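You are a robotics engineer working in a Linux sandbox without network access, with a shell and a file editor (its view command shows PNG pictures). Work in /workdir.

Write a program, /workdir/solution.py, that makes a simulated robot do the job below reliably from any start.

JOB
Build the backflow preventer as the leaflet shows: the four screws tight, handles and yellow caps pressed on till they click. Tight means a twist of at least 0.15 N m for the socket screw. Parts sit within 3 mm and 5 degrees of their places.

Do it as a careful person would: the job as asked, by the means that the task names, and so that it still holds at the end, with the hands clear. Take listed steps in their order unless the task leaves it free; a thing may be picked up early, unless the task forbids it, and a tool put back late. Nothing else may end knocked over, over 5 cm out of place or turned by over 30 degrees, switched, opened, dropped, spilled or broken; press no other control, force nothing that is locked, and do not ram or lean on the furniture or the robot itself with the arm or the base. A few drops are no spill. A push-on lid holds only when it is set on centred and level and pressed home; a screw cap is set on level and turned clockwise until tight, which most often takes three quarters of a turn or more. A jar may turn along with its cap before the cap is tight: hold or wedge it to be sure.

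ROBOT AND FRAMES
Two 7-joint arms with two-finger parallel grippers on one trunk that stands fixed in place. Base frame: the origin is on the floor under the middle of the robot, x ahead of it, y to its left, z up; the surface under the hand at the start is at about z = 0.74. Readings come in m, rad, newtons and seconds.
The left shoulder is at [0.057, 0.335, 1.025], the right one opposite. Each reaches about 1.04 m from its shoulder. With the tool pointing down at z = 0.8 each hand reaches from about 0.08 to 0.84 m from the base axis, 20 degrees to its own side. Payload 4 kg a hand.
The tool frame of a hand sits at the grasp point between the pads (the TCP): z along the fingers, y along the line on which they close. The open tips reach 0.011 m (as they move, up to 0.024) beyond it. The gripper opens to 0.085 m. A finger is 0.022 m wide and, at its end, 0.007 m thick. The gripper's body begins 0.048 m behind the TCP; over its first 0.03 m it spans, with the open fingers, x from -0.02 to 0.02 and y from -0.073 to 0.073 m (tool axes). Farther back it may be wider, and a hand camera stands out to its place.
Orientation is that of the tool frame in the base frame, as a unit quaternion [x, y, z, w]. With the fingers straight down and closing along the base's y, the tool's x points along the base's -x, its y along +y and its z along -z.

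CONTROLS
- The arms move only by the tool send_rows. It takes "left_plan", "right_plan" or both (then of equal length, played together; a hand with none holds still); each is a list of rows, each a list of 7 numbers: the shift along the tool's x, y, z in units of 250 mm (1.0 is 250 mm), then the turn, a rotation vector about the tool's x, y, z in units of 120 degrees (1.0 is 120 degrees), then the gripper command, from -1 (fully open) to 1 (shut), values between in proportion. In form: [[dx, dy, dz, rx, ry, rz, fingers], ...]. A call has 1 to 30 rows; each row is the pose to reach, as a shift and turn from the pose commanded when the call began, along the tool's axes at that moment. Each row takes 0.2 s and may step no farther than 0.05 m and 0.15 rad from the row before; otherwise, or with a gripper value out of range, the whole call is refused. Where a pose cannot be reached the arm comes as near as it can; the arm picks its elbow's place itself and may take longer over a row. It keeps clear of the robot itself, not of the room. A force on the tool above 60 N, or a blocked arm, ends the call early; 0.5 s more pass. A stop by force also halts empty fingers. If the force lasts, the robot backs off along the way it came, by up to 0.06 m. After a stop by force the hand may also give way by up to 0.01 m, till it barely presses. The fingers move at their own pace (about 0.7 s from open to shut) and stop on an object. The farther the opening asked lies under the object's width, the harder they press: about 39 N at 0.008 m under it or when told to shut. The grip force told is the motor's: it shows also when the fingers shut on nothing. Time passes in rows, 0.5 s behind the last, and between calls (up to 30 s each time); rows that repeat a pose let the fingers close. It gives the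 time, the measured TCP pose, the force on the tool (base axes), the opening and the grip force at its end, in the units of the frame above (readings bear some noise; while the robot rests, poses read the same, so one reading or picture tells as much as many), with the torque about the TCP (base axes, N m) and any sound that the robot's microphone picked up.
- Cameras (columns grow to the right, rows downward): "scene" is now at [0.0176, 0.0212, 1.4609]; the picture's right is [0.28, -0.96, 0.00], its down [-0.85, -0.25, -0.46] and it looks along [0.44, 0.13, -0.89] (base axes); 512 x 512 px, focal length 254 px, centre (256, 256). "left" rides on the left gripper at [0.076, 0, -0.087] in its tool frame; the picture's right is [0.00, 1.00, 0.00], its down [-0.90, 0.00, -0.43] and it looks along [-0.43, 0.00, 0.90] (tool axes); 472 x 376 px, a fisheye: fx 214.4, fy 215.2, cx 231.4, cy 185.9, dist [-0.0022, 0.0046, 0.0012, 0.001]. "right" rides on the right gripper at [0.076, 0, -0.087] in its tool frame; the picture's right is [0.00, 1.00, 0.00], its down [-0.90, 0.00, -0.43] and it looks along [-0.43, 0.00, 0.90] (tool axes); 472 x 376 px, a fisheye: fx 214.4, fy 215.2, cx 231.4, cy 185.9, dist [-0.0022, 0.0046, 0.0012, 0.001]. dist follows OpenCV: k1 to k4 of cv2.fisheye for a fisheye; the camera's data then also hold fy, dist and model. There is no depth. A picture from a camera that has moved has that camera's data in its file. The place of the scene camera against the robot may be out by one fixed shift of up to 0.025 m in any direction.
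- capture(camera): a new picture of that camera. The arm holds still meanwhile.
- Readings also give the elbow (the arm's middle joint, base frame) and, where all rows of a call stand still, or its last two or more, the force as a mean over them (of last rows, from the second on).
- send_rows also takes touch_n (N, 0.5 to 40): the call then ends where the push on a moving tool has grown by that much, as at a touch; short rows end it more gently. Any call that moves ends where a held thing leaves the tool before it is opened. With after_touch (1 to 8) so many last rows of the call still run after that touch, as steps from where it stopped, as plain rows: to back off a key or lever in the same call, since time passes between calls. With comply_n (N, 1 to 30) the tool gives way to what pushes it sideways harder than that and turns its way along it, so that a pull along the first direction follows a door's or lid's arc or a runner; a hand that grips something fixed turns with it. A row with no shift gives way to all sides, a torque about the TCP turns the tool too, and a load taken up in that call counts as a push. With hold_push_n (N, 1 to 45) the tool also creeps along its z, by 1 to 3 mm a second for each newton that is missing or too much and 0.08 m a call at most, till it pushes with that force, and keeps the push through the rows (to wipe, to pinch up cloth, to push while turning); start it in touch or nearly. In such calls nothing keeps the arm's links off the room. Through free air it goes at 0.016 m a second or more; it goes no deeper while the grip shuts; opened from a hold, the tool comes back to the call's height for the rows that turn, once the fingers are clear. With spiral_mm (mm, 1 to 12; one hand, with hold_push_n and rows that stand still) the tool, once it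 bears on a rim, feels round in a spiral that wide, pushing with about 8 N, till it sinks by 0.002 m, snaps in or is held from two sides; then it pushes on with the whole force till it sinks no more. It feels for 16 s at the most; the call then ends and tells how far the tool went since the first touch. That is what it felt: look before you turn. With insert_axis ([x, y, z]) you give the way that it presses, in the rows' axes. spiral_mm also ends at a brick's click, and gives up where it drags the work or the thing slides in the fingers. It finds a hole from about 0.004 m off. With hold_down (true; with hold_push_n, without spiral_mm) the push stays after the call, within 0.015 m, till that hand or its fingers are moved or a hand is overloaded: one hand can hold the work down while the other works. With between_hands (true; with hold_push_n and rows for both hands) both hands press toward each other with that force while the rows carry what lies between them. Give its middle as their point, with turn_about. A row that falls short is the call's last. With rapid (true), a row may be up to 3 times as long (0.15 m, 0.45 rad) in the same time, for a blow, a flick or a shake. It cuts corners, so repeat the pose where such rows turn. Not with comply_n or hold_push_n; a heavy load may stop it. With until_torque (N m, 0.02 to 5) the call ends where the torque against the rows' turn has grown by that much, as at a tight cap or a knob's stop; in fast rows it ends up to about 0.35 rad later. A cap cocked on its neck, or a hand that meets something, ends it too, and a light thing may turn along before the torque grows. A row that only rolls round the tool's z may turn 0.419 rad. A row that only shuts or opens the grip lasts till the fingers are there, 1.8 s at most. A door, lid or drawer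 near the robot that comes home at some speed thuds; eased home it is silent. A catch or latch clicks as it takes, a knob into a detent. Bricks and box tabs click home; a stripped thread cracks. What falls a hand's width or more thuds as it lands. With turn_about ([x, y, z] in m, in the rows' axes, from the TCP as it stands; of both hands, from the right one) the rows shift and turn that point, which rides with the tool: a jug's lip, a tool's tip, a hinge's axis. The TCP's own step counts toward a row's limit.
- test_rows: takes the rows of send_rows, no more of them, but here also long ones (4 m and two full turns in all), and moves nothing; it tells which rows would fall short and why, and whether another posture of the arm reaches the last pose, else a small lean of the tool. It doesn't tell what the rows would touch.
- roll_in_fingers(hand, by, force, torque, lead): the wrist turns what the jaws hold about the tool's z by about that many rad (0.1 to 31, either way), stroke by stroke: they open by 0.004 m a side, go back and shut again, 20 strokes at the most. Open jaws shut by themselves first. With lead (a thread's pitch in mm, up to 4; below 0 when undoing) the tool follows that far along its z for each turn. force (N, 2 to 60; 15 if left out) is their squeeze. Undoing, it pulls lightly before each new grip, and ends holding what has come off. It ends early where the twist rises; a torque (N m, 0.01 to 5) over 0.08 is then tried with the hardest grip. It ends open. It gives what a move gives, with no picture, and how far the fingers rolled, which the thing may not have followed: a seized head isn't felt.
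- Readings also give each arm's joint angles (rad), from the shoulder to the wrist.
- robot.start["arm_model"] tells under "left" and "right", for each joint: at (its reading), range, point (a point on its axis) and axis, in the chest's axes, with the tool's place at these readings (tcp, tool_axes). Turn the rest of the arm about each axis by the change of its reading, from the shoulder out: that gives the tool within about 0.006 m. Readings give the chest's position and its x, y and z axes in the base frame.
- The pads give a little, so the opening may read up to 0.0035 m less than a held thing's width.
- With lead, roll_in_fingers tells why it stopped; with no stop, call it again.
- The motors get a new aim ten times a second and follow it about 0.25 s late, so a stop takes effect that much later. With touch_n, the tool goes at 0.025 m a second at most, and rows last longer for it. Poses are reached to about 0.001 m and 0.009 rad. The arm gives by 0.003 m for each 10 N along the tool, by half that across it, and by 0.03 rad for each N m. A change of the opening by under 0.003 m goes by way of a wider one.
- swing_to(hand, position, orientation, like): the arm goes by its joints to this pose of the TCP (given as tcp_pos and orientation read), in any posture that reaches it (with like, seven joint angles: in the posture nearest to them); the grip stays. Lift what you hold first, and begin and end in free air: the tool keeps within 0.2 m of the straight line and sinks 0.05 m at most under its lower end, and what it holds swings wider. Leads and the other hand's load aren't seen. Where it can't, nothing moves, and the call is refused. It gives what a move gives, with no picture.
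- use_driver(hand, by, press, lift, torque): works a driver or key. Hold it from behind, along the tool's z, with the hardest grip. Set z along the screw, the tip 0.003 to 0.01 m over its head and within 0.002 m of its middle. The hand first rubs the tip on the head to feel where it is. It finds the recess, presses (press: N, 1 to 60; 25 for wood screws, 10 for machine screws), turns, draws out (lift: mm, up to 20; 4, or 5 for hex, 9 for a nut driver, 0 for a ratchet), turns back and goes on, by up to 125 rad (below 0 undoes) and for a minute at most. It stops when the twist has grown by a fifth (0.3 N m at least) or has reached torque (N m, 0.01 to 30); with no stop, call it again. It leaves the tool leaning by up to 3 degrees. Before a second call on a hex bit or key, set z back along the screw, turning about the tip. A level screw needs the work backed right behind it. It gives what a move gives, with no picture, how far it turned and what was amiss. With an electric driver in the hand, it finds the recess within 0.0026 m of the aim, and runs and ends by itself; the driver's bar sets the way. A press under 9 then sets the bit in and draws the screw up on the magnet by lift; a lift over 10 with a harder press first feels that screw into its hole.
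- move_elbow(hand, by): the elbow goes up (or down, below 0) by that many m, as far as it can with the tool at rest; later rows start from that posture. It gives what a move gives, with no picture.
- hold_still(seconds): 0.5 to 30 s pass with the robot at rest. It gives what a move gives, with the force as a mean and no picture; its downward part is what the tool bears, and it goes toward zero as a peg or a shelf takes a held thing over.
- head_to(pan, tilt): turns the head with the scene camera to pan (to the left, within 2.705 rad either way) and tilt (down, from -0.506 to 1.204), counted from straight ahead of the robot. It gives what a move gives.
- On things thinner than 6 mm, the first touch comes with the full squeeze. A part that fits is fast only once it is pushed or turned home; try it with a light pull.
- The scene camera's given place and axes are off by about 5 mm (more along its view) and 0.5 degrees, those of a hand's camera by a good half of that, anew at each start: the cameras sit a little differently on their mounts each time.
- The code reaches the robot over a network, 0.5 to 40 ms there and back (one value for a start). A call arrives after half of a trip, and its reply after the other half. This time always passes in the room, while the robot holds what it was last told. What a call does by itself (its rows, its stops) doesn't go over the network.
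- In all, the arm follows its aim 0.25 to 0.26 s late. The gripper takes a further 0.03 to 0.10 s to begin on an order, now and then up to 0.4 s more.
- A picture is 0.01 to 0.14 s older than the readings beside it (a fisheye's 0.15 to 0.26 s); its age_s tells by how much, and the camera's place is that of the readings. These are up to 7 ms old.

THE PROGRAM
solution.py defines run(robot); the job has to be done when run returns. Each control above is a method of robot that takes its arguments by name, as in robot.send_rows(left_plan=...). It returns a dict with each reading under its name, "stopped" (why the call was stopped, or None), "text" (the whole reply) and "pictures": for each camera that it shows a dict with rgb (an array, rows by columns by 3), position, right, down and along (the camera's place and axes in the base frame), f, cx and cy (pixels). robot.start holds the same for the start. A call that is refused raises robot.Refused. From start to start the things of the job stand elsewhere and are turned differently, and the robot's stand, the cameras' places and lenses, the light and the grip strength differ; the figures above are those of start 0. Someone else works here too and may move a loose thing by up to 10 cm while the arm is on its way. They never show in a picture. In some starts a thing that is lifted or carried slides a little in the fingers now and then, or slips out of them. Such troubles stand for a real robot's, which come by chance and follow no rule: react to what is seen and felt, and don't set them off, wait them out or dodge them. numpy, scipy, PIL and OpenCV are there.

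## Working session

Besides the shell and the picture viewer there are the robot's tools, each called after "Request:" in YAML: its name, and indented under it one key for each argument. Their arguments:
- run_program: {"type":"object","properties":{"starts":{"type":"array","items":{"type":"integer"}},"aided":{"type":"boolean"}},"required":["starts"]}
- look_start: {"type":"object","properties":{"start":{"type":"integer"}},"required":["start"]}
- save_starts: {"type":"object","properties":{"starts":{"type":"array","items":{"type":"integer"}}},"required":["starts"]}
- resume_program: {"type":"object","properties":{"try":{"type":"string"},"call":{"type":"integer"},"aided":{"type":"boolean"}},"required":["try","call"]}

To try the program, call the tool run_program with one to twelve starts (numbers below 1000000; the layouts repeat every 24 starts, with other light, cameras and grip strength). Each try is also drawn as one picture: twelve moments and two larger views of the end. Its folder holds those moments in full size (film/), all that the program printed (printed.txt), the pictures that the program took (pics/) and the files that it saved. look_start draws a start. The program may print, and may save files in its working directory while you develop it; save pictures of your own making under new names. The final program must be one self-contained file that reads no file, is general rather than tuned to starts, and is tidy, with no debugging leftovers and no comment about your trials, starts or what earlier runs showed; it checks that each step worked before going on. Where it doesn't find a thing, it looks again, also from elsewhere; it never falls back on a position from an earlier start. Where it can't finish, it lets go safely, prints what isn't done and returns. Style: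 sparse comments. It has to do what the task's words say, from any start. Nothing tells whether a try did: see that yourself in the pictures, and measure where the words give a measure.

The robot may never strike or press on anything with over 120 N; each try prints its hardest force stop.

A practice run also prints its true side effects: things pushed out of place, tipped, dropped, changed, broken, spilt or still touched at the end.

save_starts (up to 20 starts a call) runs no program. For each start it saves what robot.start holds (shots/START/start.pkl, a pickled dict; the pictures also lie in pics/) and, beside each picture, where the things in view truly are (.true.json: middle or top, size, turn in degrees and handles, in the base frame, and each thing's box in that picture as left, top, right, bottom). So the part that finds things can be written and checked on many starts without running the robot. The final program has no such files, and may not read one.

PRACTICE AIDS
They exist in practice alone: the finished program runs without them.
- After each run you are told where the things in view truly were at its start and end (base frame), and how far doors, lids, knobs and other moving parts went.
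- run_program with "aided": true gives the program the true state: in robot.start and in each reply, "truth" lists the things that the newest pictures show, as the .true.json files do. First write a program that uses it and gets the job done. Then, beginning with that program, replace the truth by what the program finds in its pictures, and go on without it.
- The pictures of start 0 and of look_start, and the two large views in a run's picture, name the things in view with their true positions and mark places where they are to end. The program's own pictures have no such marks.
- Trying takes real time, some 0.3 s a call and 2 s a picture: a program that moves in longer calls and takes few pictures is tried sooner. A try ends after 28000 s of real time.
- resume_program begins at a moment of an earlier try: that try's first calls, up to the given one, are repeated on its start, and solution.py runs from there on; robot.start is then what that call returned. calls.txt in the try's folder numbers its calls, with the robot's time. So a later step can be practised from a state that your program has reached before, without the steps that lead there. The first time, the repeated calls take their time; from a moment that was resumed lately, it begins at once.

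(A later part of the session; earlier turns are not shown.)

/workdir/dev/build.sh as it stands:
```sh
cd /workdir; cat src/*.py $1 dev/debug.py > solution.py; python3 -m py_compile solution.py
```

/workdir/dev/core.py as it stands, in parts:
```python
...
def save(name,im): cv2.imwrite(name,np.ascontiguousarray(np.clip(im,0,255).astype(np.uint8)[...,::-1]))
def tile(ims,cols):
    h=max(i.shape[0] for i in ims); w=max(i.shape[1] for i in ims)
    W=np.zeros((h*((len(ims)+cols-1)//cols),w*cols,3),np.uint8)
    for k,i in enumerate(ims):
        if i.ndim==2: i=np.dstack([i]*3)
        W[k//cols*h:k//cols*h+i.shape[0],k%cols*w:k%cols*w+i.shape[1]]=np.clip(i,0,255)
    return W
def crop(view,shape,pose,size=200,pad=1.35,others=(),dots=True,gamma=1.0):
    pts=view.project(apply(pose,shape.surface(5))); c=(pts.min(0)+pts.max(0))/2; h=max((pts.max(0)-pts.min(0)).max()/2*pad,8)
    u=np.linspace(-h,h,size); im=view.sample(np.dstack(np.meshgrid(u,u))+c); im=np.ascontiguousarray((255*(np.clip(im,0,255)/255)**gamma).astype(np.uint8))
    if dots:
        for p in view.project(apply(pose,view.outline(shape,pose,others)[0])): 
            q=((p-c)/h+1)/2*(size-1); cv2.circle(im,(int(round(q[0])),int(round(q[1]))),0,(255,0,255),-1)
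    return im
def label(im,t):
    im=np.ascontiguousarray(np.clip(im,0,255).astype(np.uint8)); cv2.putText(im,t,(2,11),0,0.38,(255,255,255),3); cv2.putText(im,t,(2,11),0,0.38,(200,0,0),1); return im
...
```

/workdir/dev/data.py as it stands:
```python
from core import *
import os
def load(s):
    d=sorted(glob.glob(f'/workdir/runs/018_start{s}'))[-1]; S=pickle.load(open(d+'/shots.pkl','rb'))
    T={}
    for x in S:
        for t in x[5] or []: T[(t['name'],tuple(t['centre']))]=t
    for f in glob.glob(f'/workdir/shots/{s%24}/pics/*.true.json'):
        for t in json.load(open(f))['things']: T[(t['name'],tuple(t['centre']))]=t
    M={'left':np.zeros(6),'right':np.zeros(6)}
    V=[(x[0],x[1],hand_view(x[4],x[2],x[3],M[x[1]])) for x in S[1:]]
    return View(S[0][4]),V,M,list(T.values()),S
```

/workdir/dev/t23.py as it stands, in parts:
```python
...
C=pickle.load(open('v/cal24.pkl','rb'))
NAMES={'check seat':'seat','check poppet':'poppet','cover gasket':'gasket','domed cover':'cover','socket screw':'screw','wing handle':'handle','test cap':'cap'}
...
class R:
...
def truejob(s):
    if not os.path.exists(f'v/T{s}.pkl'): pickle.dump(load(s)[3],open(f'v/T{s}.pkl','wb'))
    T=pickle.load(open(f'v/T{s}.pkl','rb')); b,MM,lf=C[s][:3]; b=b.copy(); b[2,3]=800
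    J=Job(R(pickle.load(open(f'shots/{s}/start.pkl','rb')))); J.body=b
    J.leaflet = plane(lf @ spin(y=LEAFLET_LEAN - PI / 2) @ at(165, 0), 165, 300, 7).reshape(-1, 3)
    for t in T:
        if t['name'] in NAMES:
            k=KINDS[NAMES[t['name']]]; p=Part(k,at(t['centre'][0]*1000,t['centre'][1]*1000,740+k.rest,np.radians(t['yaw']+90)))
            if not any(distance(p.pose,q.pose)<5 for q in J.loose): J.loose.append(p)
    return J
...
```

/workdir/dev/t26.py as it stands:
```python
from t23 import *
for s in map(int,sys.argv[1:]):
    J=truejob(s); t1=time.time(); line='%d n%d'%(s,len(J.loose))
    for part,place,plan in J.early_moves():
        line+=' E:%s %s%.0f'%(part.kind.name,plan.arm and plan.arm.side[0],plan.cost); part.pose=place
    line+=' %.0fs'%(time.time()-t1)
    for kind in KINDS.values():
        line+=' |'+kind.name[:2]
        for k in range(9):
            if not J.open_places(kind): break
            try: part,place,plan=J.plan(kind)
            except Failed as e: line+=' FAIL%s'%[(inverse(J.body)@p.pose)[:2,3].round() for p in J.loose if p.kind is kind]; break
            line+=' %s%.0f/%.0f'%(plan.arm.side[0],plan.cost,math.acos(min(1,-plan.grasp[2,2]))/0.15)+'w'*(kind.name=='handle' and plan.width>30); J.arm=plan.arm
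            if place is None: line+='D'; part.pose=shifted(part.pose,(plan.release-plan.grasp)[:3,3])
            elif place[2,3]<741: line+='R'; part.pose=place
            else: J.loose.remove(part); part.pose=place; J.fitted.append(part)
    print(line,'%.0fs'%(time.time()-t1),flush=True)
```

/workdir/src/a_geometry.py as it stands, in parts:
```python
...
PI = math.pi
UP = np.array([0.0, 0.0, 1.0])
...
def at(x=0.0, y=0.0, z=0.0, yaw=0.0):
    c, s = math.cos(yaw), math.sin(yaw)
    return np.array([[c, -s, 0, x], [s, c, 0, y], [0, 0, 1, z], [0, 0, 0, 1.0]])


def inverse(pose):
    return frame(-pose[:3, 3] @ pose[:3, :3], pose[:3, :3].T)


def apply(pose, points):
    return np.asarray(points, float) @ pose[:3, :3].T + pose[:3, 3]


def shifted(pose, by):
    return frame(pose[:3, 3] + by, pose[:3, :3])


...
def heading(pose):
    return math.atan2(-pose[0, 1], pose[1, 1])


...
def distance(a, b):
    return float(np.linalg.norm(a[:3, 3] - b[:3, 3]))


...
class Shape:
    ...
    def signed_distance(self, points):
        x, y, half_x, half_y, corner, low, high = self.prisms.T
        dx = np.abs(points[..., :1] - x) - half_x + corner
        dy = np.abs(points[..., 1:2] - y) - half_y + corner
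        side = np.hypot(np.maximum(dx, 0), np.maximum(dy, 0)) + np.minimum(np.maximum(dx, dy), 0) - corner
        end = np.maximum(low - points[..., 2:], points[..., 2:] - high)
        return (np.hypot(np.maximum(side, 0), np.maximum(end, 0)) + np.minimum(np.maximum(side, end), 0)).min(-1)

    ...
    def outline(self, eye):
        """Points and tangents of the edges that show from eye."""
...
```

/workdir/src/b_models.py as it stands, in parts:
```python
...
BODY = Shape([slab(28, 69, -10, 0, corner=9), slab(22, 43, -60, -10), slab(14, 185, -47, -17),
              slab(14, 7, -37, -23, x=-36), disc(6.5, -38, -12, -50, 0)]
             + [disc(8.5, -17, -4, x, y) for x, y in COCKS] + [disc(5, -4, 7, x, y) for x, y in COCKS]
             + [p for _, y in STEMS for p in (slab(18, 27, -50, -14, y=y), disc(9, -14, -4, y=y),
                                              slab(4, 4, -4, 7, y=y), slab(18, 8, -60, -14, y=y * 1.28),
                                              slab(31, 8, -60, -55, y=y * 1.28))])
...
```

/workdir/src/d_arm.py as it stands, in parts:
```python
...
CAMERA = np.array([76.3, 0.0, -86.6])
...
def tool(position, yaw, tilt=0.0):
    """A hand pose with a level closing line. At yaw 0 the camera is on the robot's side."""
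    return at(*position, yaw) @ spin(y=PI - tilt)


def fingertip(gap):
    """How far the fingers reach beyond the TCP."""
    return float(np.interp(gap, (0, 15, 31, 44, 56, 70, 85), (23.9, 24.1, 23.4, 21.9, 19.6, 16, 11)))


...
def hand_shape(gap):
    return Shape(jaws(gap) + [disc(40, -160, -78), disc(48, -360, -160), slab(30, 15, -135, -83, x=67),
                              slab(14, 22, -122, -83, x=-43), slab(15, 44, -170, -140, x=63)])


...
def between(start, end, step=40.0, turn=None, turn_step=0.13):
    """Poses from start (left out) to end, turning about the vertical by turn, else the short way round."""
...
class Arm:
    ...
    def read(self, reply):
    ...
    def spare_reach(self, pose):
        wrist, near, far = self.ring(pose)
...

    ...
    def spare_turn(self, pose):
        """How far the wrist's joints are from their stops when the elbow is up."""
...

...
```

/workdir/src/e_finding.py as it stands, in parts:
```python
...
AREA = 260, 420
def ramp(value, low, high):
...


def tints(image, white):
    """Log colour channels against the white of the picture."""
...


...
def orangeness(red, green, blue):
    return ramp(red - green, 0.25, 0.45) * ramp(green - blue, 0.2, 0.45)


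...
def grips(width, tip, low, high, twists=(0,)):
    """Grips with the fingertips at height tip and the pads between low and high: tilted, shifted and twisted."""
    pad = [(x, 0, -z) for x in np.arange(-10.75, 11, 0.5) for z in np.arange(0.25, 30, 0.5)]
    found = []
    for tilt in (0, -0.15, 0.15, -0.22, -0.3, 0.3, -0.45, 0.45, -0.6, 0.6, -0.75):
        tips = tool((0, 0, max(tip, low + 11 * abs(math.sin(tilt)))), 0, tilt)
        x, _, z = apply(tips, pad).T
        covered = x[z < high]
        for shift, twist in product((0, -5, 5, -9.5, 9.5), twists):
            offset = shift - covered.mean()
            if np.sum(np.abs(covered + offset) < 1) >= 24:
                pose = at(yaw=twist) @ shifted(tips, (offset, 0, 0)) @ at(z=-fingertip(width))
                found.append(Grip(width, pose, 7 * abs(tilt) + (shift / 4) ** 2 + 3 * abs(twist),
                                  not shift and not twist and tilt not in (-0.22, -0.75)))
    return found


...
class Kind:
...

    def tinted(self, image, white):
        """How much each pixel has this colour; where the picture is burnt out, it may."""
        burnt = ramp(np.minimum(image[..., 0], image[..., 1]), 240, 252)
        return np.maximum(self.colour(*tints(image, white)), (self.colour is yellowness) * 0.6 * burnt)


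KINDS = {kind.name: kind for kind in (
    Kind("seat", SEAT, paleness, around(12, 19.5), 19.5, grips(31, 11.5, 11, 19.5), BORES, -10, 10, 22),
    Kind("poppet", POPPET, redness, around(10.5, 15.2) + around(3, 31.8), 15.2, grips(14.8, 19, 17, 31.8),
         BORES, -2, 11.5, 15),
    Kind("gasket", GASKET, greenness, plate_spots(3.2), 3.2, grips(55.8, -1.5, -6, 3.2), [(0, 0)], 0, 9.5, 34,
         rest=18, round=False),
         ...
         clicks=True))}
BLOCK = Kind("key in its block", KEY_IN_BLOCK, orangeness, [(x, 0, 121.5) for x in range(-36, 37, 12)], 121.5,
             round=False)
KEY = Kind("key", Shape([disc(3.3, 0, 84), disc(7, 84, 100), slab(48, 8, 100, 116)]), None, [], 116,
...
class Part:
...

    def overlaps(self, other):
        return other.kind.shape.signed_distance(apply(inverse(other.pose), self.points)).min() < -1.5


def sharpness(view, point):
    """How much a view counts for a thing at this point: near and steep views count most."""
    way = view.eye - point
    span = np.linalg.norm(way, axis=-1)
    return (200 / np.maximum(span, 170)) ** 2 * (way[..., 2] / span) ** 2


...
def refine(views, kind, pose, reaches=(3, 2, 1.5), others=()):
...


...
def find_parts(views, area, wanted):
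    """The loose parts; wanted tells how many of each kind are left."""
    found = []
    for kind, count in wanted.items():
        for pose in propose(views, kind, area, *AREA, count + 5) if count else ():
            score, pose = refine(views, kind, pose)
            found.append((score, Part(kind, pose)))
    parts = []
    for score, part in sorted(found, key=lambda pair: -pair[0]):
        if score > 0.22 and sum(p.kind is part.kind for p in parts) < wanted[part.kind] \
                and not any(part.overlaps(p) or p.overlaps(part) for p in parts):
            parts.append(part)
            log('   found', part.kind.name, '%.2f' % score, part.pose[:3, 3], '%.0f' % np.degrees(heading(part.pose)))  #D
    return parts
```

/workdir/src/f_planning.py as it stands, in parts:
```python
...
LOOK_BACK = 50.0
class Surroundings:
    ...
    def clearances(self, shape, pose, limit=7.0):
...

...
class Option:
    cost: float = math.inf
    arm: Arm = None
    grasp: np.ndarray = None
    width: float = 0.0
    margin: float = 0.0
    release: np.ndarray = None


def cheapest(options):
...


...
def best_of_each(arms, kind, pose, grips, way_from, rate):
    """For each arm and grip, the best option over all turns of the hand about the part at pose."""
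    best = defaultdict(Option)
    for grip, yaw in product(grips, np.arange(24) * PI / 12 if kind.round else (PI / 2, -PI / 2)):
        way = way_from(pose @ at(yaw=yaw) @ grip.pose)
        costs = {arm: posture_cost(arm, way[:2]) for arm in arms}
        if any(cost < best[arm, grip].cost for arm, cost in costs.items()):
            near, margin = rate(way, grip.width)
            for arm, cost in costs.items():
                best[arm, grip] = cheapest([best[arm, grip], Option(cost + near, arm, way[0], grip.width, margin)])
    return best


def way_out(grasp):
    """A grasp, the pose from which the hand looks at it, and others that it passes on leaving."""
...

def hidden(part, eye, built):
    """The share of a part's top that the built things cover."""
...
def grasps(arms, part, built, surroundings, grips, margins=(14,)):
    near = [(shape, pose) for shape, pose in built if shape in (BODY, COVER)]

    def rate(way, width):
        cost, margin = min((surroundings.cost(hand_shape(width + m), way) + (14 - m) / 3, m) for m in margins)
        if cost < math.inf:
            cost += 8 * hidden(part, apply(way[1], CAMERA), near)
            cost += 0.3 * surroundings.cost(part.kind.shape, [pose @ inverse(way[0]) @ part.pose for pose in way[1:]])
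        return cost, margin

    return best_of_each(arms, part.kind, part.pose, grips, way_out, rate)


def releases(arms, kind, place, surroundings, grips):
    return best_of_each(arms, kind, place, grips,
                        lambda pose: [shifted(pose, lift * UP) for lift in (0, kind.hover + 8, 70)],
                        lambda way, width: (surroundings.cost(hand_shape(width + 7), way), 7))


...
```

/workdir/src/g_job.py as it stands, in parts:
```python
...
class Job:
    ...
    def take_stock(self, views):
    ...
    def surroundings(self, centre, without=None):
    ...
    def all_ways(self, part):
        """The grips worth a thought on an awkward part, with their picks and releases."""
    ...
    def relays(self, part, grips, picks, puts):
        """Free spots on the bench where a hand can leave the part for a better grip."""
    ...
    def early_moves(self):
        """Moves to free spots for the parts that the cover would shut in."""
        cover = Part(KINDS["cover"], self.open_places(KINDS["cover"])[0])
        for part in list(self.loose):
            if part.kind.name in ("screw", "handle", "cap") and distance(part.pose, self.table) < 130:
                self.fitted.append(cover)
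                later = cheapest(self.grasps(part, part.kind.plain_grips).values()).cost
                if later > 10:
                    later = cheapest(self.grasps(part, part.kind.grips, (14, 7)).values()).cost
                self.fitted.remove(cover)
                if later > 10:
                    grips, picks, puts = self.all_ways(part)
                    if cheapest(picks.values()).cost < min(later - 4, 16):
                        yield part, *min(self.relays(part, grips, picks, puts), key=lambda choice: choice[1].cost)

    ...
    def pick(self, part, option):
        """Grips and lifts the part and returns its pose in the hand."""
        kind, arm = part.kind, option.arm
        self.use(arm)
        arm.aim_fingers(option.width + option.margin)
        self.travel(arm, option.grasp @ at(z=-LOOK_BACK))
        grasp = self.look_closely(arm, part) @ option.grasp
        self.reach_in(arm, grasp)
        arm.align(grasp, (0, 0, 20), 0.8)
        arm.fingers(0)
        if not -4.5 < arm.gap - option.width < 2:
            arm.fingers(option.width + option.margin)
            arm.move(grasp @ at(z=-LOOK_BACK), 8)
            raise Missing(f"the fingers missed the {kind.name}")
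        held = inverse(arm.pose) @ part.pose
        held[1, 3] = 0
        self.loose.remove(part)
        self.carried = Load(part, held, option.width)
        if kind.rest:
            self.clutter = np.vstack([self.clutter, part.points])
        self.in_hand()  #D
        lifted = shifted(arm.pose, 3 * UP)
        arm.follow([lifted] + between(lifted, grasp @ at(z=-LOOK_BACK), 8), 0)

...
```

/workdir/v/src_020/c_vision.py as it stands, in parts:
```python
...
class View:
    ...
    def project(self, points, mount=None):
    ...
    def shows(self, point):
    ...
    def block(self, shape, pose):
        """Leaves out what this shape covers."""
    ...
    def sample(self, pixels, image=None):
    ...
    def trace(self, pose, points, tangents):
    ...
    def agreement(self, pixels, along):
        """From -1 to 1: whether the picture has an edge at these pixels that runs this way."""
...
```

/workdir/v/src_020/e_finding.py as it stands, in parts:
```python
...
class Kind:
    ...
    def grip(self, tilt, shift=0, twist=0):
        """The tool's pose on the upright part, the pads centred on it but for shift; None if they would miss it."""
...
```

View /workdir/v/u1.png

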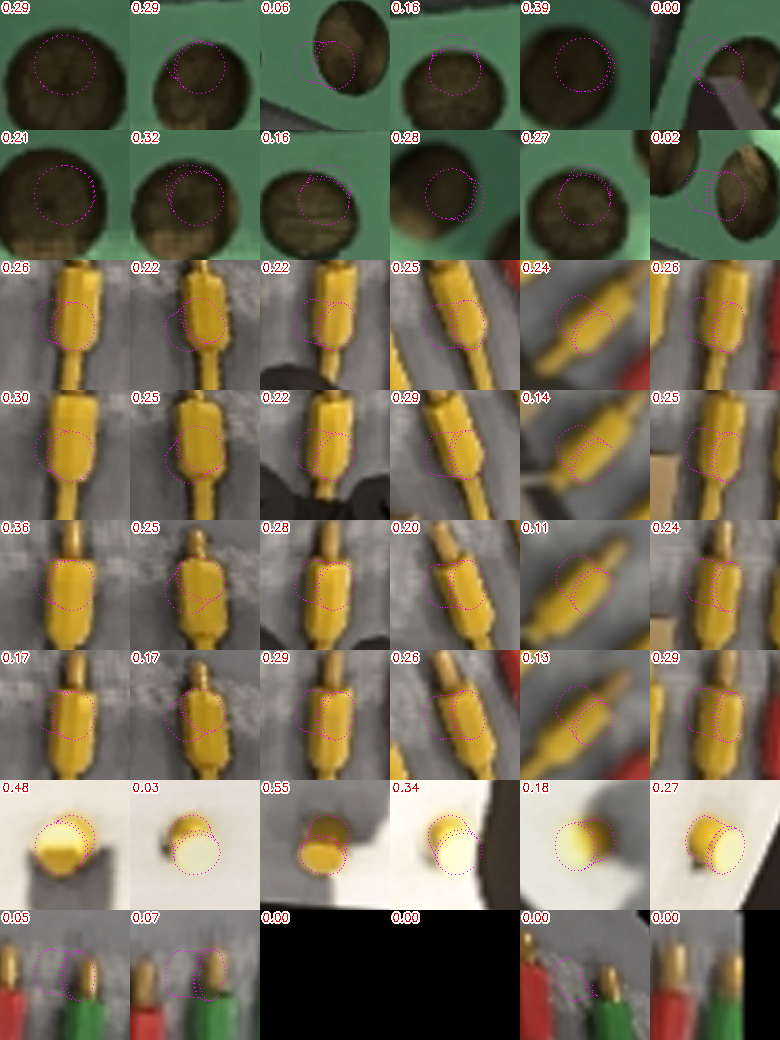

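```bash
cd /workdir; export OMP_NUM_THREADS=1 OPENBLAS_NUM_THREADS=1; cat > dev/u3.py <<'E'
from t23 import *
NAMES['tee hex key']='key'; KK=dict(KINDS,key=BLOCK)
out={}; ims=[]
for s in range(12):
    sc,V,M,T,S=load(s); b,MM,lf=C[s][:3]; b=b.copy(); b[2,3]=800
    for k in M: M[k][:]=MM[k]
    views=[v for n,sd,v in V if (sd==V[0][1] or n=='front') and n!='hand']
    for v in views: v.block(BODY,b)
    seen=[]; line=''
    for t in T:
        if t['name'] in NAMES:
            k=KK[NAMES[t['name']]]; P=at(t['centre'][0]*1000,t['centre'][1]*1000,740+k.rest,np.radians(t['yaw']+90*(k is not BLOCK)))
            if any(distance(P,q)<5 for q in seen): continue
            seen.append(P); P=refine(views,k,P)[1]
            vs=sorted(views,key=lambda v:-sharpness(v,P[:3,3])*v.shows(P[:3,3]+k.level*UP))[:5]
            e=np.mean([v.agreement(*v.trace(P,*v.outline(k.shape,P))).mean() for v in vs])
            cols=[(v.sample(v.project(apply(P,k.spots))),v.white) for v in vs]
            c=np.mean([k.tinted(*x).mean() for x in cols]); out.setdefault(k.name,[]).append((s,e,c,cols))
            if c<0.65: line+=' %s e%.2f c%.2f'%(k.name,e,c); ims+=[label(crop(v,k.shape,P,100,1.5,dots=False),'%d %s'%(s,np.median(x[0],0).astype(int))) for v,x in zip(vs,cols)]
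    print(s,line,flush=True)
pickle.dump(out,open('v/cols.pkl','wb')); save('v/u1.png',tile(ims,10))
for k,v in out.items(): print(k,'edges',np.sort([x[1] for x in v])[[0,1,2,len(v)//2]])
E
timeout 550 python3 dev/u3.py
```

```text
Traceback (most recent call last):
  File "/workdir/dev/u3.py", line 16, in <module>
    e=np.mean([v.agreement(*v.trace(P,*v.outline(k.shape,P))).mean() for v in vs])
               ~~~~~~~~~~~^^^^^^^^^^^^^^^^^^^^^^^^^^^^^^^^^^^
  File "/workdir/src/c_vision.py", line 97, in agreement
    field = self.sample(pixels, self._field)
  File "/workdir/src/c_vision.py", line 68, in sample
    return self.sample(pixels[None], image)[0]
           ~~~~~~~~~~~^^^^^^^^^^^^^^^^^^^^^
  File "/workdir/src/c_vision.py", line 69, in sample
    return cv2.remap(self.rgb if image is None else image, pixels[..., 0], pixels[..., 1], cv2.INTER_CUBIC)
           ~~~~~~~~~^^^^^^^^^^^^^^^^^^^^^^^^^^^^^^^^^^^^^^^^^^^^^^^^^^^^^^^^^^^^^^^^^^^^^^^^^^^^^^^^^^^^^^^
cv2.error: OpenCV(4.12.0) /io/opencv/modules/imgproc/src/imgwarp.cpp:1703: error: (-215:Assertion failed) !_map1.empty() in function 'remap'
```

View /workdir/v/u1.png

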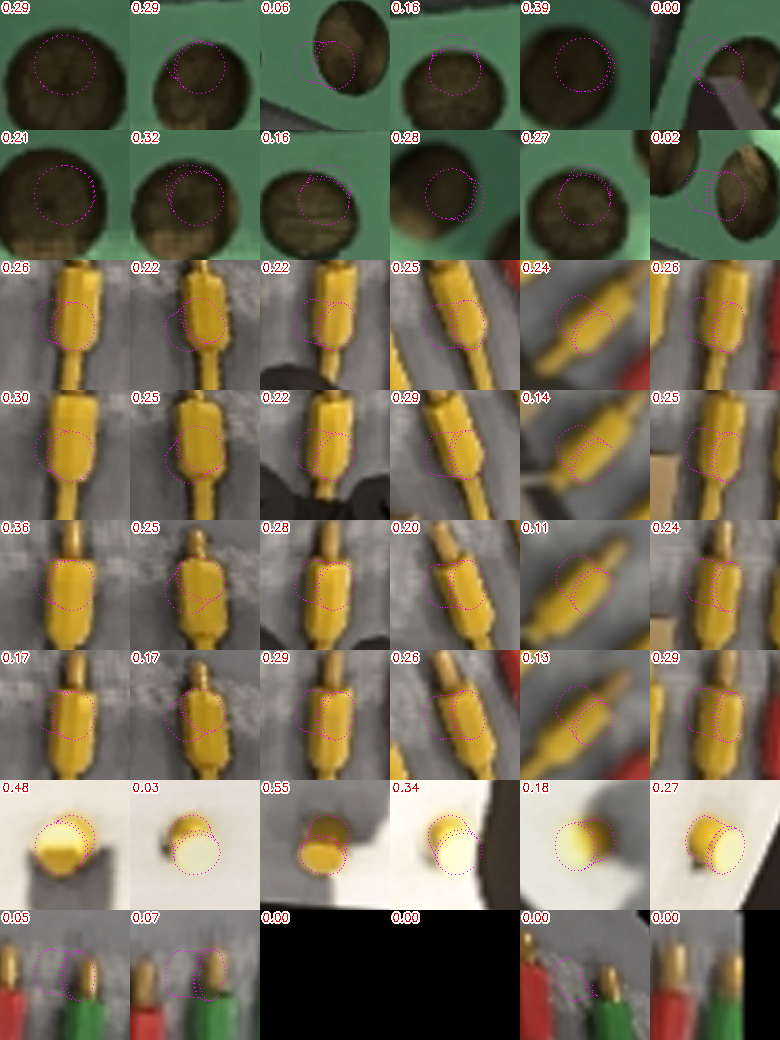

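```bash
cd /workdir; export OMP_NUM_THREADS=1 OPENBLAS_NUM_THREADS=1; sed -i 's/^            e=np.mean/            vs=[v for v in vs if len(v.outline(k.shape,P)[0])>12 and v.shows(P[:3,3]+k.level*UP)]\n            e=np.mean/' dev/u3.py; sed -i 's/if c<0.65:/if c<0.6:/' dev/u3.py; timeout 550 python3 dev/u3.py
```

```text
0  key in its block e0.71 c0.16
1  key in its block e0.68 c0.32
2 
3  key in its block e0.73 c0.15
4  key in its block e0.80 c0.15
5  key in its block e0.70 c0.15
6 
7  key in its block e0.76 c0.00
8 
9 
10  cap e0.47 c0.39 cap e0.48 c0.47
11  key in its block e0.67 c0.02
seat edges [0.63 0.71 0.71 0.79]
poppet edges [0.5  0.52 0.56 0.64]
gasket edges [0.63 0.67 0.67 0.73]
cover edges [0.56 0.58 0.61 0.65]
screw edges [0.34 0.38 0.38 0.54]
handle edges [0.41 0.54 0.56 0.62]
cap edges [0.42 0.47 0.48 0.68]
key in its block edges [0.64 0.64 0.64 0.68]
```

View /workdir/v/u1.png

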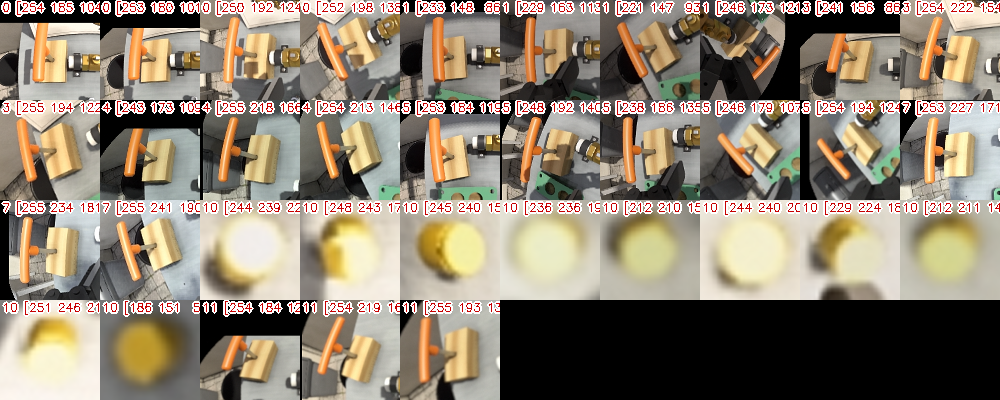

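```bash
cd /workdir; export OMP_NUM_THREADS=1 OPENBLAS_NUM_THREADS=1; python3 - <<'E'
p='src/e_finding.py'; s=open(p).read()
old=s[s.index('    def tinted(self'):s.index('KINDS = {')]
s=s.replace(old,'''    def tinted(self, image, white):
        """How much each pixel has this colour. Glare pales it, and a burnt-out pixel may be yellow."""
        channels = np.array(tints(image, white))
        boosted = channels + 2.5 * ramp(image.max(-1), 190, 235) * (channels - channels.mean(0))
        burnt = (self.colour is yellowness) * 0.6 * ramp(np.minimum(image[..., 0], image[..., 1]), 240, 252)
        return np.max([self.colour(*channels), self.colour(*boosted), burnt], 0)


''')
s=s.replace("return ramp(red - green, 0.25, 0.45) * ramp(green - blue, 0.2, 0.45)","return ramp(red - green, 0.05, 0.25) * ramp(green - blue, 0.15, 0.35)")
s=s.replace("[(x, 0, 121.5) for x in range(-36, 37, 12)], 121.5,\n             round=False)","[(x, y, 121.5) for x in (-36, -12, 12, 36) for y in (-4, 4)],\n             121.5, round=False)")
old=s[s.index('    def overlaps(self'):s.index('def sharpness')]
s=s.replace(old,'''    def overlaps(self, other):
        footprint = apply(inverse(other.pose), self.points) * (1, 1, 0) + 1.6 * UP
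        return other.kind.shape.signed_distance(footprint).min() < -1.5


''')
s=s.replace("*AREA, count + 5)","*AREA, 3 * count + 2)")
s=s.replace("    parts = []\n    for score, part in sorted(found","    globals()['FOUND'] = found  #D\n    parts = []\n    for score, part in sorted(found")
open(p,'w').write(s)
E
cat > dev/t22.py <<'E'
from t23 import *
import core
NAMES['key block']=NAMES['tee hex key']=BLOCK.name
for s in map(int,sys.argv[1:]):
    sc,V,M,T,S=load(s); b,MM,lf=C[s][:3]; b=b.copy(); b[2,3]=800
    for k in M: M[k][:]=MM[k]
    J=Job(R(pickle.load(open(f'shots/{s}/start.pkl','rb')))); J.body=b
    t0=time.time(); J.take_stock([v for n,sd,v in V if (sd==V[0][1] or n=='front') and n!='hand']); t1=time.time()
    ok=lambda p: any(NAMES.get(t['name'])==p.kind.name and np.linalg.norm(np.array(t['centre'][:2])*1000-p.pose[:2,3])<3 for t in T)
    wrong=[(p.kind.name,p.pose[:2,3]) for p in J.loose if not ok(p)]
    line=''
    for k in [*KINDS.values(),BLOCK]:
        good=[sc for sc,p in core.FOUND if p.kind is k and p in J.loose]; bad=[sc for sc,p in core.FOUND if p.kind is k and not any(p.overlaps(q) or q.overlaps(p) for q in J.loose)]
        line+=' %s %.0f/%.0f'%(k.name[:2],100*min(good,default=0),100*max(bad,default=0))
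    print(s,len(J.loose),line,wrong,'%.0fs'%(t1-t0),flush=True)
E
(timeout 550 python3 dev/t22.py 0 1 2 3 4 5 > v/a.txt &  timeout 550 python3 dev/t22.py 6 7 8 9 10 11 > v/b.txt; wait); cat v/a.txt v/b.txt
```

```text
0 16  se 80/0 po 51/17 ga 77/43 co 63/11 sc 50/20 ha 64/0 ca 73/27 ke 71/4 [] 74s
1 16  se 85/12 po 70/12 ga 72/0 co 63/11 sc 49/19 ha 64/0 ca 68/25 ke 70/5 [] 77s
2 16  se 83/0 po 70/14 ga 85/0 co 64/6 sc 71/18 ha 59/0 ca 71/34 ke 68/7 [] 81s
3 16  se 76/26 po 64/10 ga 75/47 co 72/11 sc 45/15 ha 64/0 ca 69/21 ke 73/0 [] 82s
4 16  se 70/24 po 61/15 ga 74/33 co 67/10 sc 52/22 ha 64/0 ca 62/26 ke 80/6 [] 75s
5 16  se 77/21 po 60/15 ga 69/41 co 60/11 sc 47/15 ha 56/0 ca 55/19 ke 70/4 [] 74s
6 16  se 80/32 po 59/9 ga 64/0 co 62/10 sc 37/27 ha 59/0 ca 53/17 ke 59/2 [('key in its block', array([600.37, 330.4 ]))] 72s
7 16  se 71/0 po 65/11 ga 75/0 co 70/14 sc 47/26 ha 60/0 ca 61/23 ke 76/6 [] 81s
8 16  se 79/14 po 63/11 ga 74/45 co 65/16 sc 46/20 ha 57/0 ca 61/27 ke 64/0 [] 78s
9 16  se 68/9 po 62/14 ga 74/0 co 52/13 sc 43/18 ha 58/0 ca 55/34 ke 65/6 [] 84s
10 16  se 63/13 po 56/15 ga 83/0 co 67/11 sc 37/19 ha 59/0 ca 44/27 ke 65/8 [] 76s
11 16  se 75/0 po 52/6 ga 72/38 co 57/11 sc 34/19 ha 45/0 ca 59/19 ke 63/8 [('key in its block', array([751.2 , 403.68]))] 75s
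```

```bash
cd /workdir; export OMP_NUM_THREADS=1 OPENBLAS_NUM_THREADS=1; sed -i 's/if score > 0.22 and sum/if score > 0.28 and sum/' src/e_finding.py; cat > dev/u4.py <<'E'
from t23 import *
J=truejob(2); print('body',J.body[:3,3],np.degrees(heading(J.body)),'leaflet',(inverse(J.body)@C[2][2])[:3,3],np.degrees(heading(C[2][2])))
for p in J.loose: print(p.kind.name,(inverse(J.body)@p.pose)[:2,3].round(),end='; ')
part=[p for p in J.loose if p.kind.name=='screw' and (inverse(J.body)@p.pose)[0,3]>30][0]
sur=J.surroundings(part.pose,part); print()
for tilt in (-0.15,-0.2,-0.25,-0.3,-0.4):
  for shift in (0,-5,-8,-10,-12):
    best=[]
    for yaw in np.radians(np.arange(-60,61,5)):
        g=at(*part.pose[:3,3],PI+yaw)@shifted(tool((0,0,max(24.5,21+11*abs(math.sin(tilt)))),0,tilt),(shift,0,0))@at(z=-fingertip(13))
        r=max(a.spare_reach(g) for a in J.arms); c=sur.clearances(hand_shape(20),g)[0]
        if r>0: best.append((round(float(c),1),round(r),round(np.degrees(yaw))))
    print(tilt,shift,max(best,default=None),end=' | ')
  print()
print([(round(math.acos(min(1,-g.pose[2,2]))*np.sign(g.pose[0,2]),2),round(g.cost,1)) for g in KINDS['screw'].grips])
E
timeout 550 python3 dev/u4.py
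```

```text
body [744.9   -9.73 800.  ] 0.022402265393916165 leaflet [119.     0.   -59.04] 5.751980216702128
seat [-201. -131.]; poppet [-98. 104.]; seat [ -45. -235.]; poppet [-63. -48.]; gasket [-115.  234.]; cover [-232.  201.]; screw [-36. 126.]; screw [-187.  -46.]; handle [-169.   23.]; handle [-175. -229.]; cap [-246. -275.]; cap [-247. -191.]; cap [-39.  22.]; screw [ -51. -117.]; screw [ 43. -57.]; 
-0.15 0 None | -0.15 -5 None | -0.15 -8 None | -0.15 -10 None | -0.15 -12 None | 
-0.2 0 (-2.0, 4, -10) | -0.2 -5 (1.2, 2, -5) | -0.2 -8 (3.1, 1, 0) | -0.2 -10 (2.5, 1, 5) | -0.2 -12 (1.9, 0, 10) | 
-0.25 0 (-2.0, 18, -10) | -0.25 -5 (-0.3, 20, 0) | -0.25 -8 (2.0, 14, -5) | -0.25 -10 (3.4, 12, -5) | -0.25 -12 (4.6, 11, -5) | 
-0.3 0 (-3.5, 31, -10) | -0.3 -5 (-1.2, 27, -10) | -0.3 -8 (0.2, 29, -5) | -0.3 -10 (1.6, 27, -5) | -0.3 -12 (2.5, 25, -5) | 
-0.4 0 (-4.5, 43, 60) | -0.4 -5 (-2.5, 54, -10) | -0.4 -8 (-2.0, 62, 0) | -0.4 -10 (-1.9, 55, -5) | -0.4 -12 (-0.3, 54, -5) | 
[(np.float64(0.0), 0.0), (np.float64(0.0), 1.6), (np.float64(0.0), 1.6), (np.float64(0.0), 5.6), (np.float64(0.0), 5.6), (np.float64(-0.15), 1.1), (np.float64(-0.15), 2.6), (np.float64(-0.15), 2.6), (np.float64(-0.15), 6.7), (np.float64(-0.15), 6.7), (np.float64(0.15), 1.1), (np.float64(0.15), 2.6), (np.float64(0.15), 2.6), (np.float64(0.15), 6.7), (np.float64(0.15), 6.7), (np.float64(-0.22), 1.5), (np.float64(-0.22), 3.1), (np.float64(-0.22), 3.1), (np.float64(-0.22), 7.2), (np.float64(-0.22), 7.2), (np.float64(-0.3), 2.1), (np.float64(-0.3), 3.7), (np.float64(-0.3), 3.7), (np.float64(-0.3), 7.7), (np.float64(-0.3), 7.7), (np.float64(0.3), 2.1), (np.float64(0.3), 3.7), (np.float64(0.3), 3.7), (np.float64(0.3), 7.7), (np.float64(0.3), 7.7), (np.float64(-0.45), 3.1), (np.float64(-0.45), 4.7), (np.float64(-0.45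), 4.7), (np.float64(-0.45), 8.8), (np.float64(-0.45), 8.8), (np.float64(0.45), 3.1), (np.float64(0.45), 4.7), (np.float64(0.45), 4.7), (np.float64(0.45), 8.8), (np.float64(0.45), 8.8), (np.float64(-0.6), 4.2), (np.float64(-0.6), 5.8), (np.float64(-0.6), 5.8), (np.float64(-0.6), 9.8), (np.float64(0.6), 4.2), (np.float64(0.6), 5.8), (np.float64(0.6), 5.8), (np.float64(0.6), 9.8), (np.float64(-0.75), 5.2), (np.float64(-0.75), 6.8), (np.float64(-0.75), 6.8)]
```

```bash
cd /workdir; export OMP_NUM_THREADS=1 OPENBLAS_NUM_THREADS=1; cat > dev/u4.py <<'E'
from t23 import *
J=truejob(2)
part=[p for p in J.loose if p.kind.name=='screw' and (inverse(J.body)@p.pose)[0,3]>30][0]
grips_,picks,puts=J.all_ways(part); sur=J.surroundings(part.pose,part)
for (a,g),o in sorted(picks.items(),key=lambda x:x[1].cost)[:5]:
    if o.arm: print(a.side,'%.1f %.1f'%(o.cost,g.cost),g.pose[:3,3],math.acos(-g.pose[2,2]),[sur.clearances(hand_shape(20),w)[0] for w in way_out(o.grasp)],a.spare_reach(o.grasp),np.degrees(heading(o.grasp)))
print([c[1].cost for c in J.relays(part,grips_,picks,puts)])
E
timeout 550 python3 dev/u4.py
```

```text
[np.float64(inf), np.float64(inf), np.float64(inf)]
```

```bash
cd /workdir; export OMP_NUM_THREADS=1 OPENBLAS_NUM_THREADS=1; sed -i "s/740+k.rest,np.radians(t\['yaw'\]+90)))/740+k.rest,heading(b) if k.round else np.radians(t['yaw']+90)))/" dev/t23.py; timeout 550 python3 dev/u4.py
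```

```text
right 10.8 3.1 [-1.72  0.   47.99] 0.2200000000000004 [np.float64(0.02402343749999858), np.float64(7.0), np.float64(1.48248291015625), np.float64(1.48248291015625), np.float64(7.0), np.float64(7.0)] 0.10268313360722914 165.0224022653939
[np.float64(17.139098977289166), np.float64(17.002203335695036), np.float64(16.97213715326187)]
```

```bash
cd /workdir; export OMP_NUM_THREADS=1 OPENBLAS_NUM_THREADS=1; python3 - <<'E'
p='src/e_finding.py'; s=open(p).read()
s=s.replace("-0.22","-0.25").replace("(0, -5, 5, -9.5, 9.5)","(0, -5, 5, -9, 9)")
open(p,'w').write(s)
p='src/f_planning.py'; s=open(p).read()
s=s.replace('''        if cost < math.inf:
            cost += 8''','''        if 0 < cost < math.inf:
            cost = max(cost, surroundings.cost(hand_shape(width), way))
        if cost < math.inf:
            cost += 8''')
open(p,'w').write(s)
p='src/g_job.py'; s=open(p).read()
s=s.replace("< min(later - 4, 16):","< (later - 4 if later < 20 else 25):")
open(p,'w').write(s)
E
timeout 550 python3 dev/u4.py; (timeout 500 python3 dev/t26.py 2 0 3 > v/a.txt &  timeout 500 python3 dev/t26.py 8 9 10 > v/b.txt; wait); cat v/a.txt v/b.txt
```

```text
[np.float64(inf), np.float64(inf), np.float64(inf)]
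2 n15 11s |se l7/2 r7/2 |po r2/1 r2/2 |ga r11/4 |co r7/3 |sc r1/1 l3/1 l4/3 FAIL[array([ 43., -57.])] |ha l3/1 r3/1 |ca r2/1 r3/2 r24/8D l4/2 52s
0 n15 3s |se l5/0 r6/1 |po l1/0 l0/0 |ga r8/0 |co r2/1 |sc r0/0 r1/1 l1/0 l0/0 |ha r1/0 l8/0w |ca l1/1 r1/0 l7/2 45s
3 n15 3s |se r4/0 r4/0 |po r0/0 l1/0 |ga l7/0 |co r2/0 |sc r0/0 r0/0 l1/0 l1/0 |ha l1/0 l9/0w |ca l0/0 l1/0 l1/0 37s
8 n15 14s |se l4/0 l3/0 |po l0/0 l0/0 |ga r8/0 |co r1/0 |sc r0/0 r0/0 r0/0 r1/0 |ha r8/1 r3/2 |ca r0/0 l1/0 l13/5R l0/0 67s
9 n15 21s |se l4/0 l8/2 |po l0/0 l0/0 |ga l7/0 |co r2/0 |sc r0/0 r0/0 r0/0 r0/0 |ha l2/0 l3/2 |ca l0/0 l0/0 l31/8D r1/0 91s
10 n15 5s |se l4/0 l3/0 |po l0/0 l0/0 |ga r8/0 |co r1/0 |sc r0/0 r0/0 l1/0 l0/0 |ha l4/2 r24/8D r4/0 |ca r0/0 r0/0 r0/0 44s
```

```bash
cd /workdir; export OMP_NUM_THREADS=1 OPENBLAS_NUM_THREADS=1; cat > dev/u4.py <<'E'
from t23 import *
J=truejob(2)
part=[p for p in J.loose if p.kind.name=='screw' and (inverse(J.body)@p.pose)[0,3]>30][0]
sur=J.surroundings(part.pose,part); a=J.arms[1]; print((inverse(J.body)@part.pose)[:3,3])
for g in part.kind.grips:
    t=math.acos(min(1,-g.pose[2,2]))*np.sign(g.pose[0,2])
    if -0.35<t<-0.2 and g.cost>2.5:
      for yaw in (165,172.5,180):
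        G=part.pose@at(yaw=np.radians(yaw))@g.pose
        if sur.clearances(hand_shape(20),G)[0]>-1.5: print('%.2f'%t,g.pose[:3,3],yaw,np.array([sur.clearances(hand_shape(20),w)[0] for w in way_out(G)]),np.array([sur.clearances(hand_shape(13),w)[0] for w in way_out(G)]),'%.0f %.0f'%(a.spare_reach(G),a.spare_reach(way_out(G)[1])),'%.2f'%a.spare_turn(G))
E
timeout 550 python3 dev/u4.py
```

```text
[ 43.08 -57.28 -60.  ]
-0.25 [-1.31  0.   47.82] 165 [-0.4   7.    0.58  0.58  7.    7.  ] [-0.6   7.    0.44  0.44  7.    7.  ] 8 12 2.40
-0.25 [-1.31  0.   47.82] 172.5 [1.2  7.   2.16 2.16 7.   7.  ] [0.32 7.   1.39 1.39 7.   7.  ] 13 18 2.29
-0.25 [-1.31  0.   47.82] 180 [0.37 7.   1.87 1.87 7.   7.  ] [0.37 7.   1.87 1.87 7.   7.  ] 18 23 2.21
-0.25 [-5.31  0.   47.82] 165 [2.96 7.   4.46 4.46 7.   7.  ] [2.78 7.   4.31 4.31 7.   7.  ] 5 8 2.44
-0.25 [-5.31  0.   47.82] 172.5 [3.72 7.   5.82 5.82 7.   7.  ] [3.16 7.   5.22 5.22 7.   7.  ] 10 15 2.33
-0.25 [-5.31  0.   47.82] 180 [3.57 7.   5.74 5.74 7.   7.  ] [3.45 7.   5.74 5.74 7.   7.  ] 14 19 2.25
-0.30 [-0.61  0.   47.5 ] 165 [-1.37  7.   -0.73 -0.73  7.    7.  ] [-1.51  7.   -1.11 -1.11  7.    7.  ] 20 26 2.17
-0.30 [-0.61  0.   47.5 ] 172.5 [0.04 7.   1.19 1.19 7.   7.  ] [-1.25  7.    0.25  0.25  7.    7.  ] 27 34 2.05
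-0.30 [-0.61  0.   47.5 ] 180 [-1.2  7.   0.3  0.3  7.   7. ] [-1.2  7.   0.3  0.3  7.   7. ] 32 41 1.96
-0.30 [-4.61  0.   47.5 ] 165 [1.35 7.   2.85 2.85 7.   7.  ] [1.21 7.   2.71 2.71 7.   7.  ] 17 23 2.20
-0.30 [-4.61  0.   47.5 ] 172.5 [2.09 7.   4.24 4.24 7.   7.  ] [1.51 7.   3.61 3.61 7.   7.  ] 24 31 2.08
-0.30 [-4.61  0.   47.5 ] 180 [1.76 7.   4.12 4.12 7.   7.  ] [1.61 7.   4.12 4.12 7.   7.  ] 29 37 1.99
```

```bash
cd /workdir; export OMP_NUM_THREADS=1 OPENBLAS_NUM_THREADS=1; python3 - <<'E'
p='src/f_planning.py'; s=open(p).read()
s=s.replace('''    margin: float = 0.0
    release''','''    margin: float = 0.0
    leave: np.ndarray = None
    release''')
s=s.replace('''            near, margin = rate(way, grip.width)
            for arm, cost in costs.items():
                best[arm, grip] = cheapest([best[arm, grip], Option(cost + near, arm, way[0], grip.width, margin)])
''','''            option = rate(way, grip.width)
            for arm, cost in costs.items():
                best[arm, grip] = cheapest([best[arm, grip], replace(option, cost=option.cost + cost, arm=arm)])
''')
old=s[s.index("    def rate(way, width):"):s.index("    return best_of_each(arms, part.kind")]
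s=s.replace(old,'''    def leaving(way):
        return 0.3 * surroundings.cost(part.kind.shape, [pose @ inverse(way[0]) @ part.pose for pose in way[1:]])

    def rate(way, width):
        cost, margin = min((surroundings.cost(hand_shape(width + m), way) + (14 - m) / 3, m) for m in margins)
        if cost == math.inf:
            return Option()
        unseen, carrying = 8 * hidden(part, apply(way[1], CAMERA), near), leaving(way)
        if carrying > 1:
            upward = [shifted(way[0], height * UP) for height in (0, 60, 12, 28, 90)]
            if leaving(upward) < carrying - 0.5:
                way, carrying = upward, leaving(upward)
        if cost or carrying:
            cost = max(cost, surroundings.cost(hand_shape(width), way))
        return Option(cost + unseen + carrying, None, way[0], width, margin, way[1])

''')
s=s.replace("lambda way, width: (surroundings.cost(hand_shape(width + 7), way), 7))","lambda way, width: Option(surroundings.cost(hand_shape(width + 7), way), grasp=way[0]))")
open(p,'w').write(s)
p='src/g_job.py'; s=open(p).read()
s=s.replace("between(lifted, grasp @ at(z=-LOOK_BACK), 8), 0)","between(lifted, grasp @ inverse(option.grasp) @ option.leave, 8), 0)")
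open(p,'w').write(s)
E
(timeout 500 python3 dev/t26.py 2 0 3 > v/a.txt &  timeout 500 python3 dev/t26.py 8 9 10 > v/b.txt; wait); cat v/a.txt v/b.txt
```

```text
2 n15 E:screw r10 21s |se l7/2 r7/2 |po r2/1 r2/2 |ga r11/4 |co r7/3 |sc r1/1 l3/1 l4/3 r5/3 |ha r2/1 l4/1 |ca l1/1 l3/2 r24/8D r3/2 68s
0 n15 4s |se l5/0 r6/1 |po l1/0 l0/0 |ga r8/0 |co r2/1 |sc r0/0 r1/1 l1/0 l0/0 |ha r1/0 l8/0w |ca l1/1 r1/0 l7/2 46s
3 n15 4s |se r4/0 r4/0 |po r0/0 l1/0 |ga l7/0 |co r2/0 |sc r0/0 r0/0 l1/0 l1/0 |ha l1/0 l9/0w |ca l0/0 l1/0 l1/0 35s
8 n15 17s |se l4/0 l3/0 |po l0/0 l0/0 |ga r8/0 |co r1/0 |sc r0/0 r0/0 r0/0 r1/0 |ha r8/1 r3/2 |ca r0/0 l1/0 l13/5R l0/0 79s
9 n15 21s |se l4/0 l8/2 |po l0/0 l0/0 |ga l7/0 |co r2/0 |sc r0/0 r0/0 r0/0 r0/0 |ha l2/0 l3/2 |ca l0/0 l0/0 l31/8D r1/0 93s
10 n15 5s |se l4/0 l3/0 |po l0/0 l0/0 |ga r8/0 |co r1/0 |sc r0/0 r0/0 l1/0 l0/0 |ha l4/2 r24/8D r4/0 |ca r0/0 r0/0 r0/0 48s
```

```bash
cd /workdir; bash dev/build.sh; rm -rf v/src_026; cp -r src v/src_026
```

```text
(no output)
```

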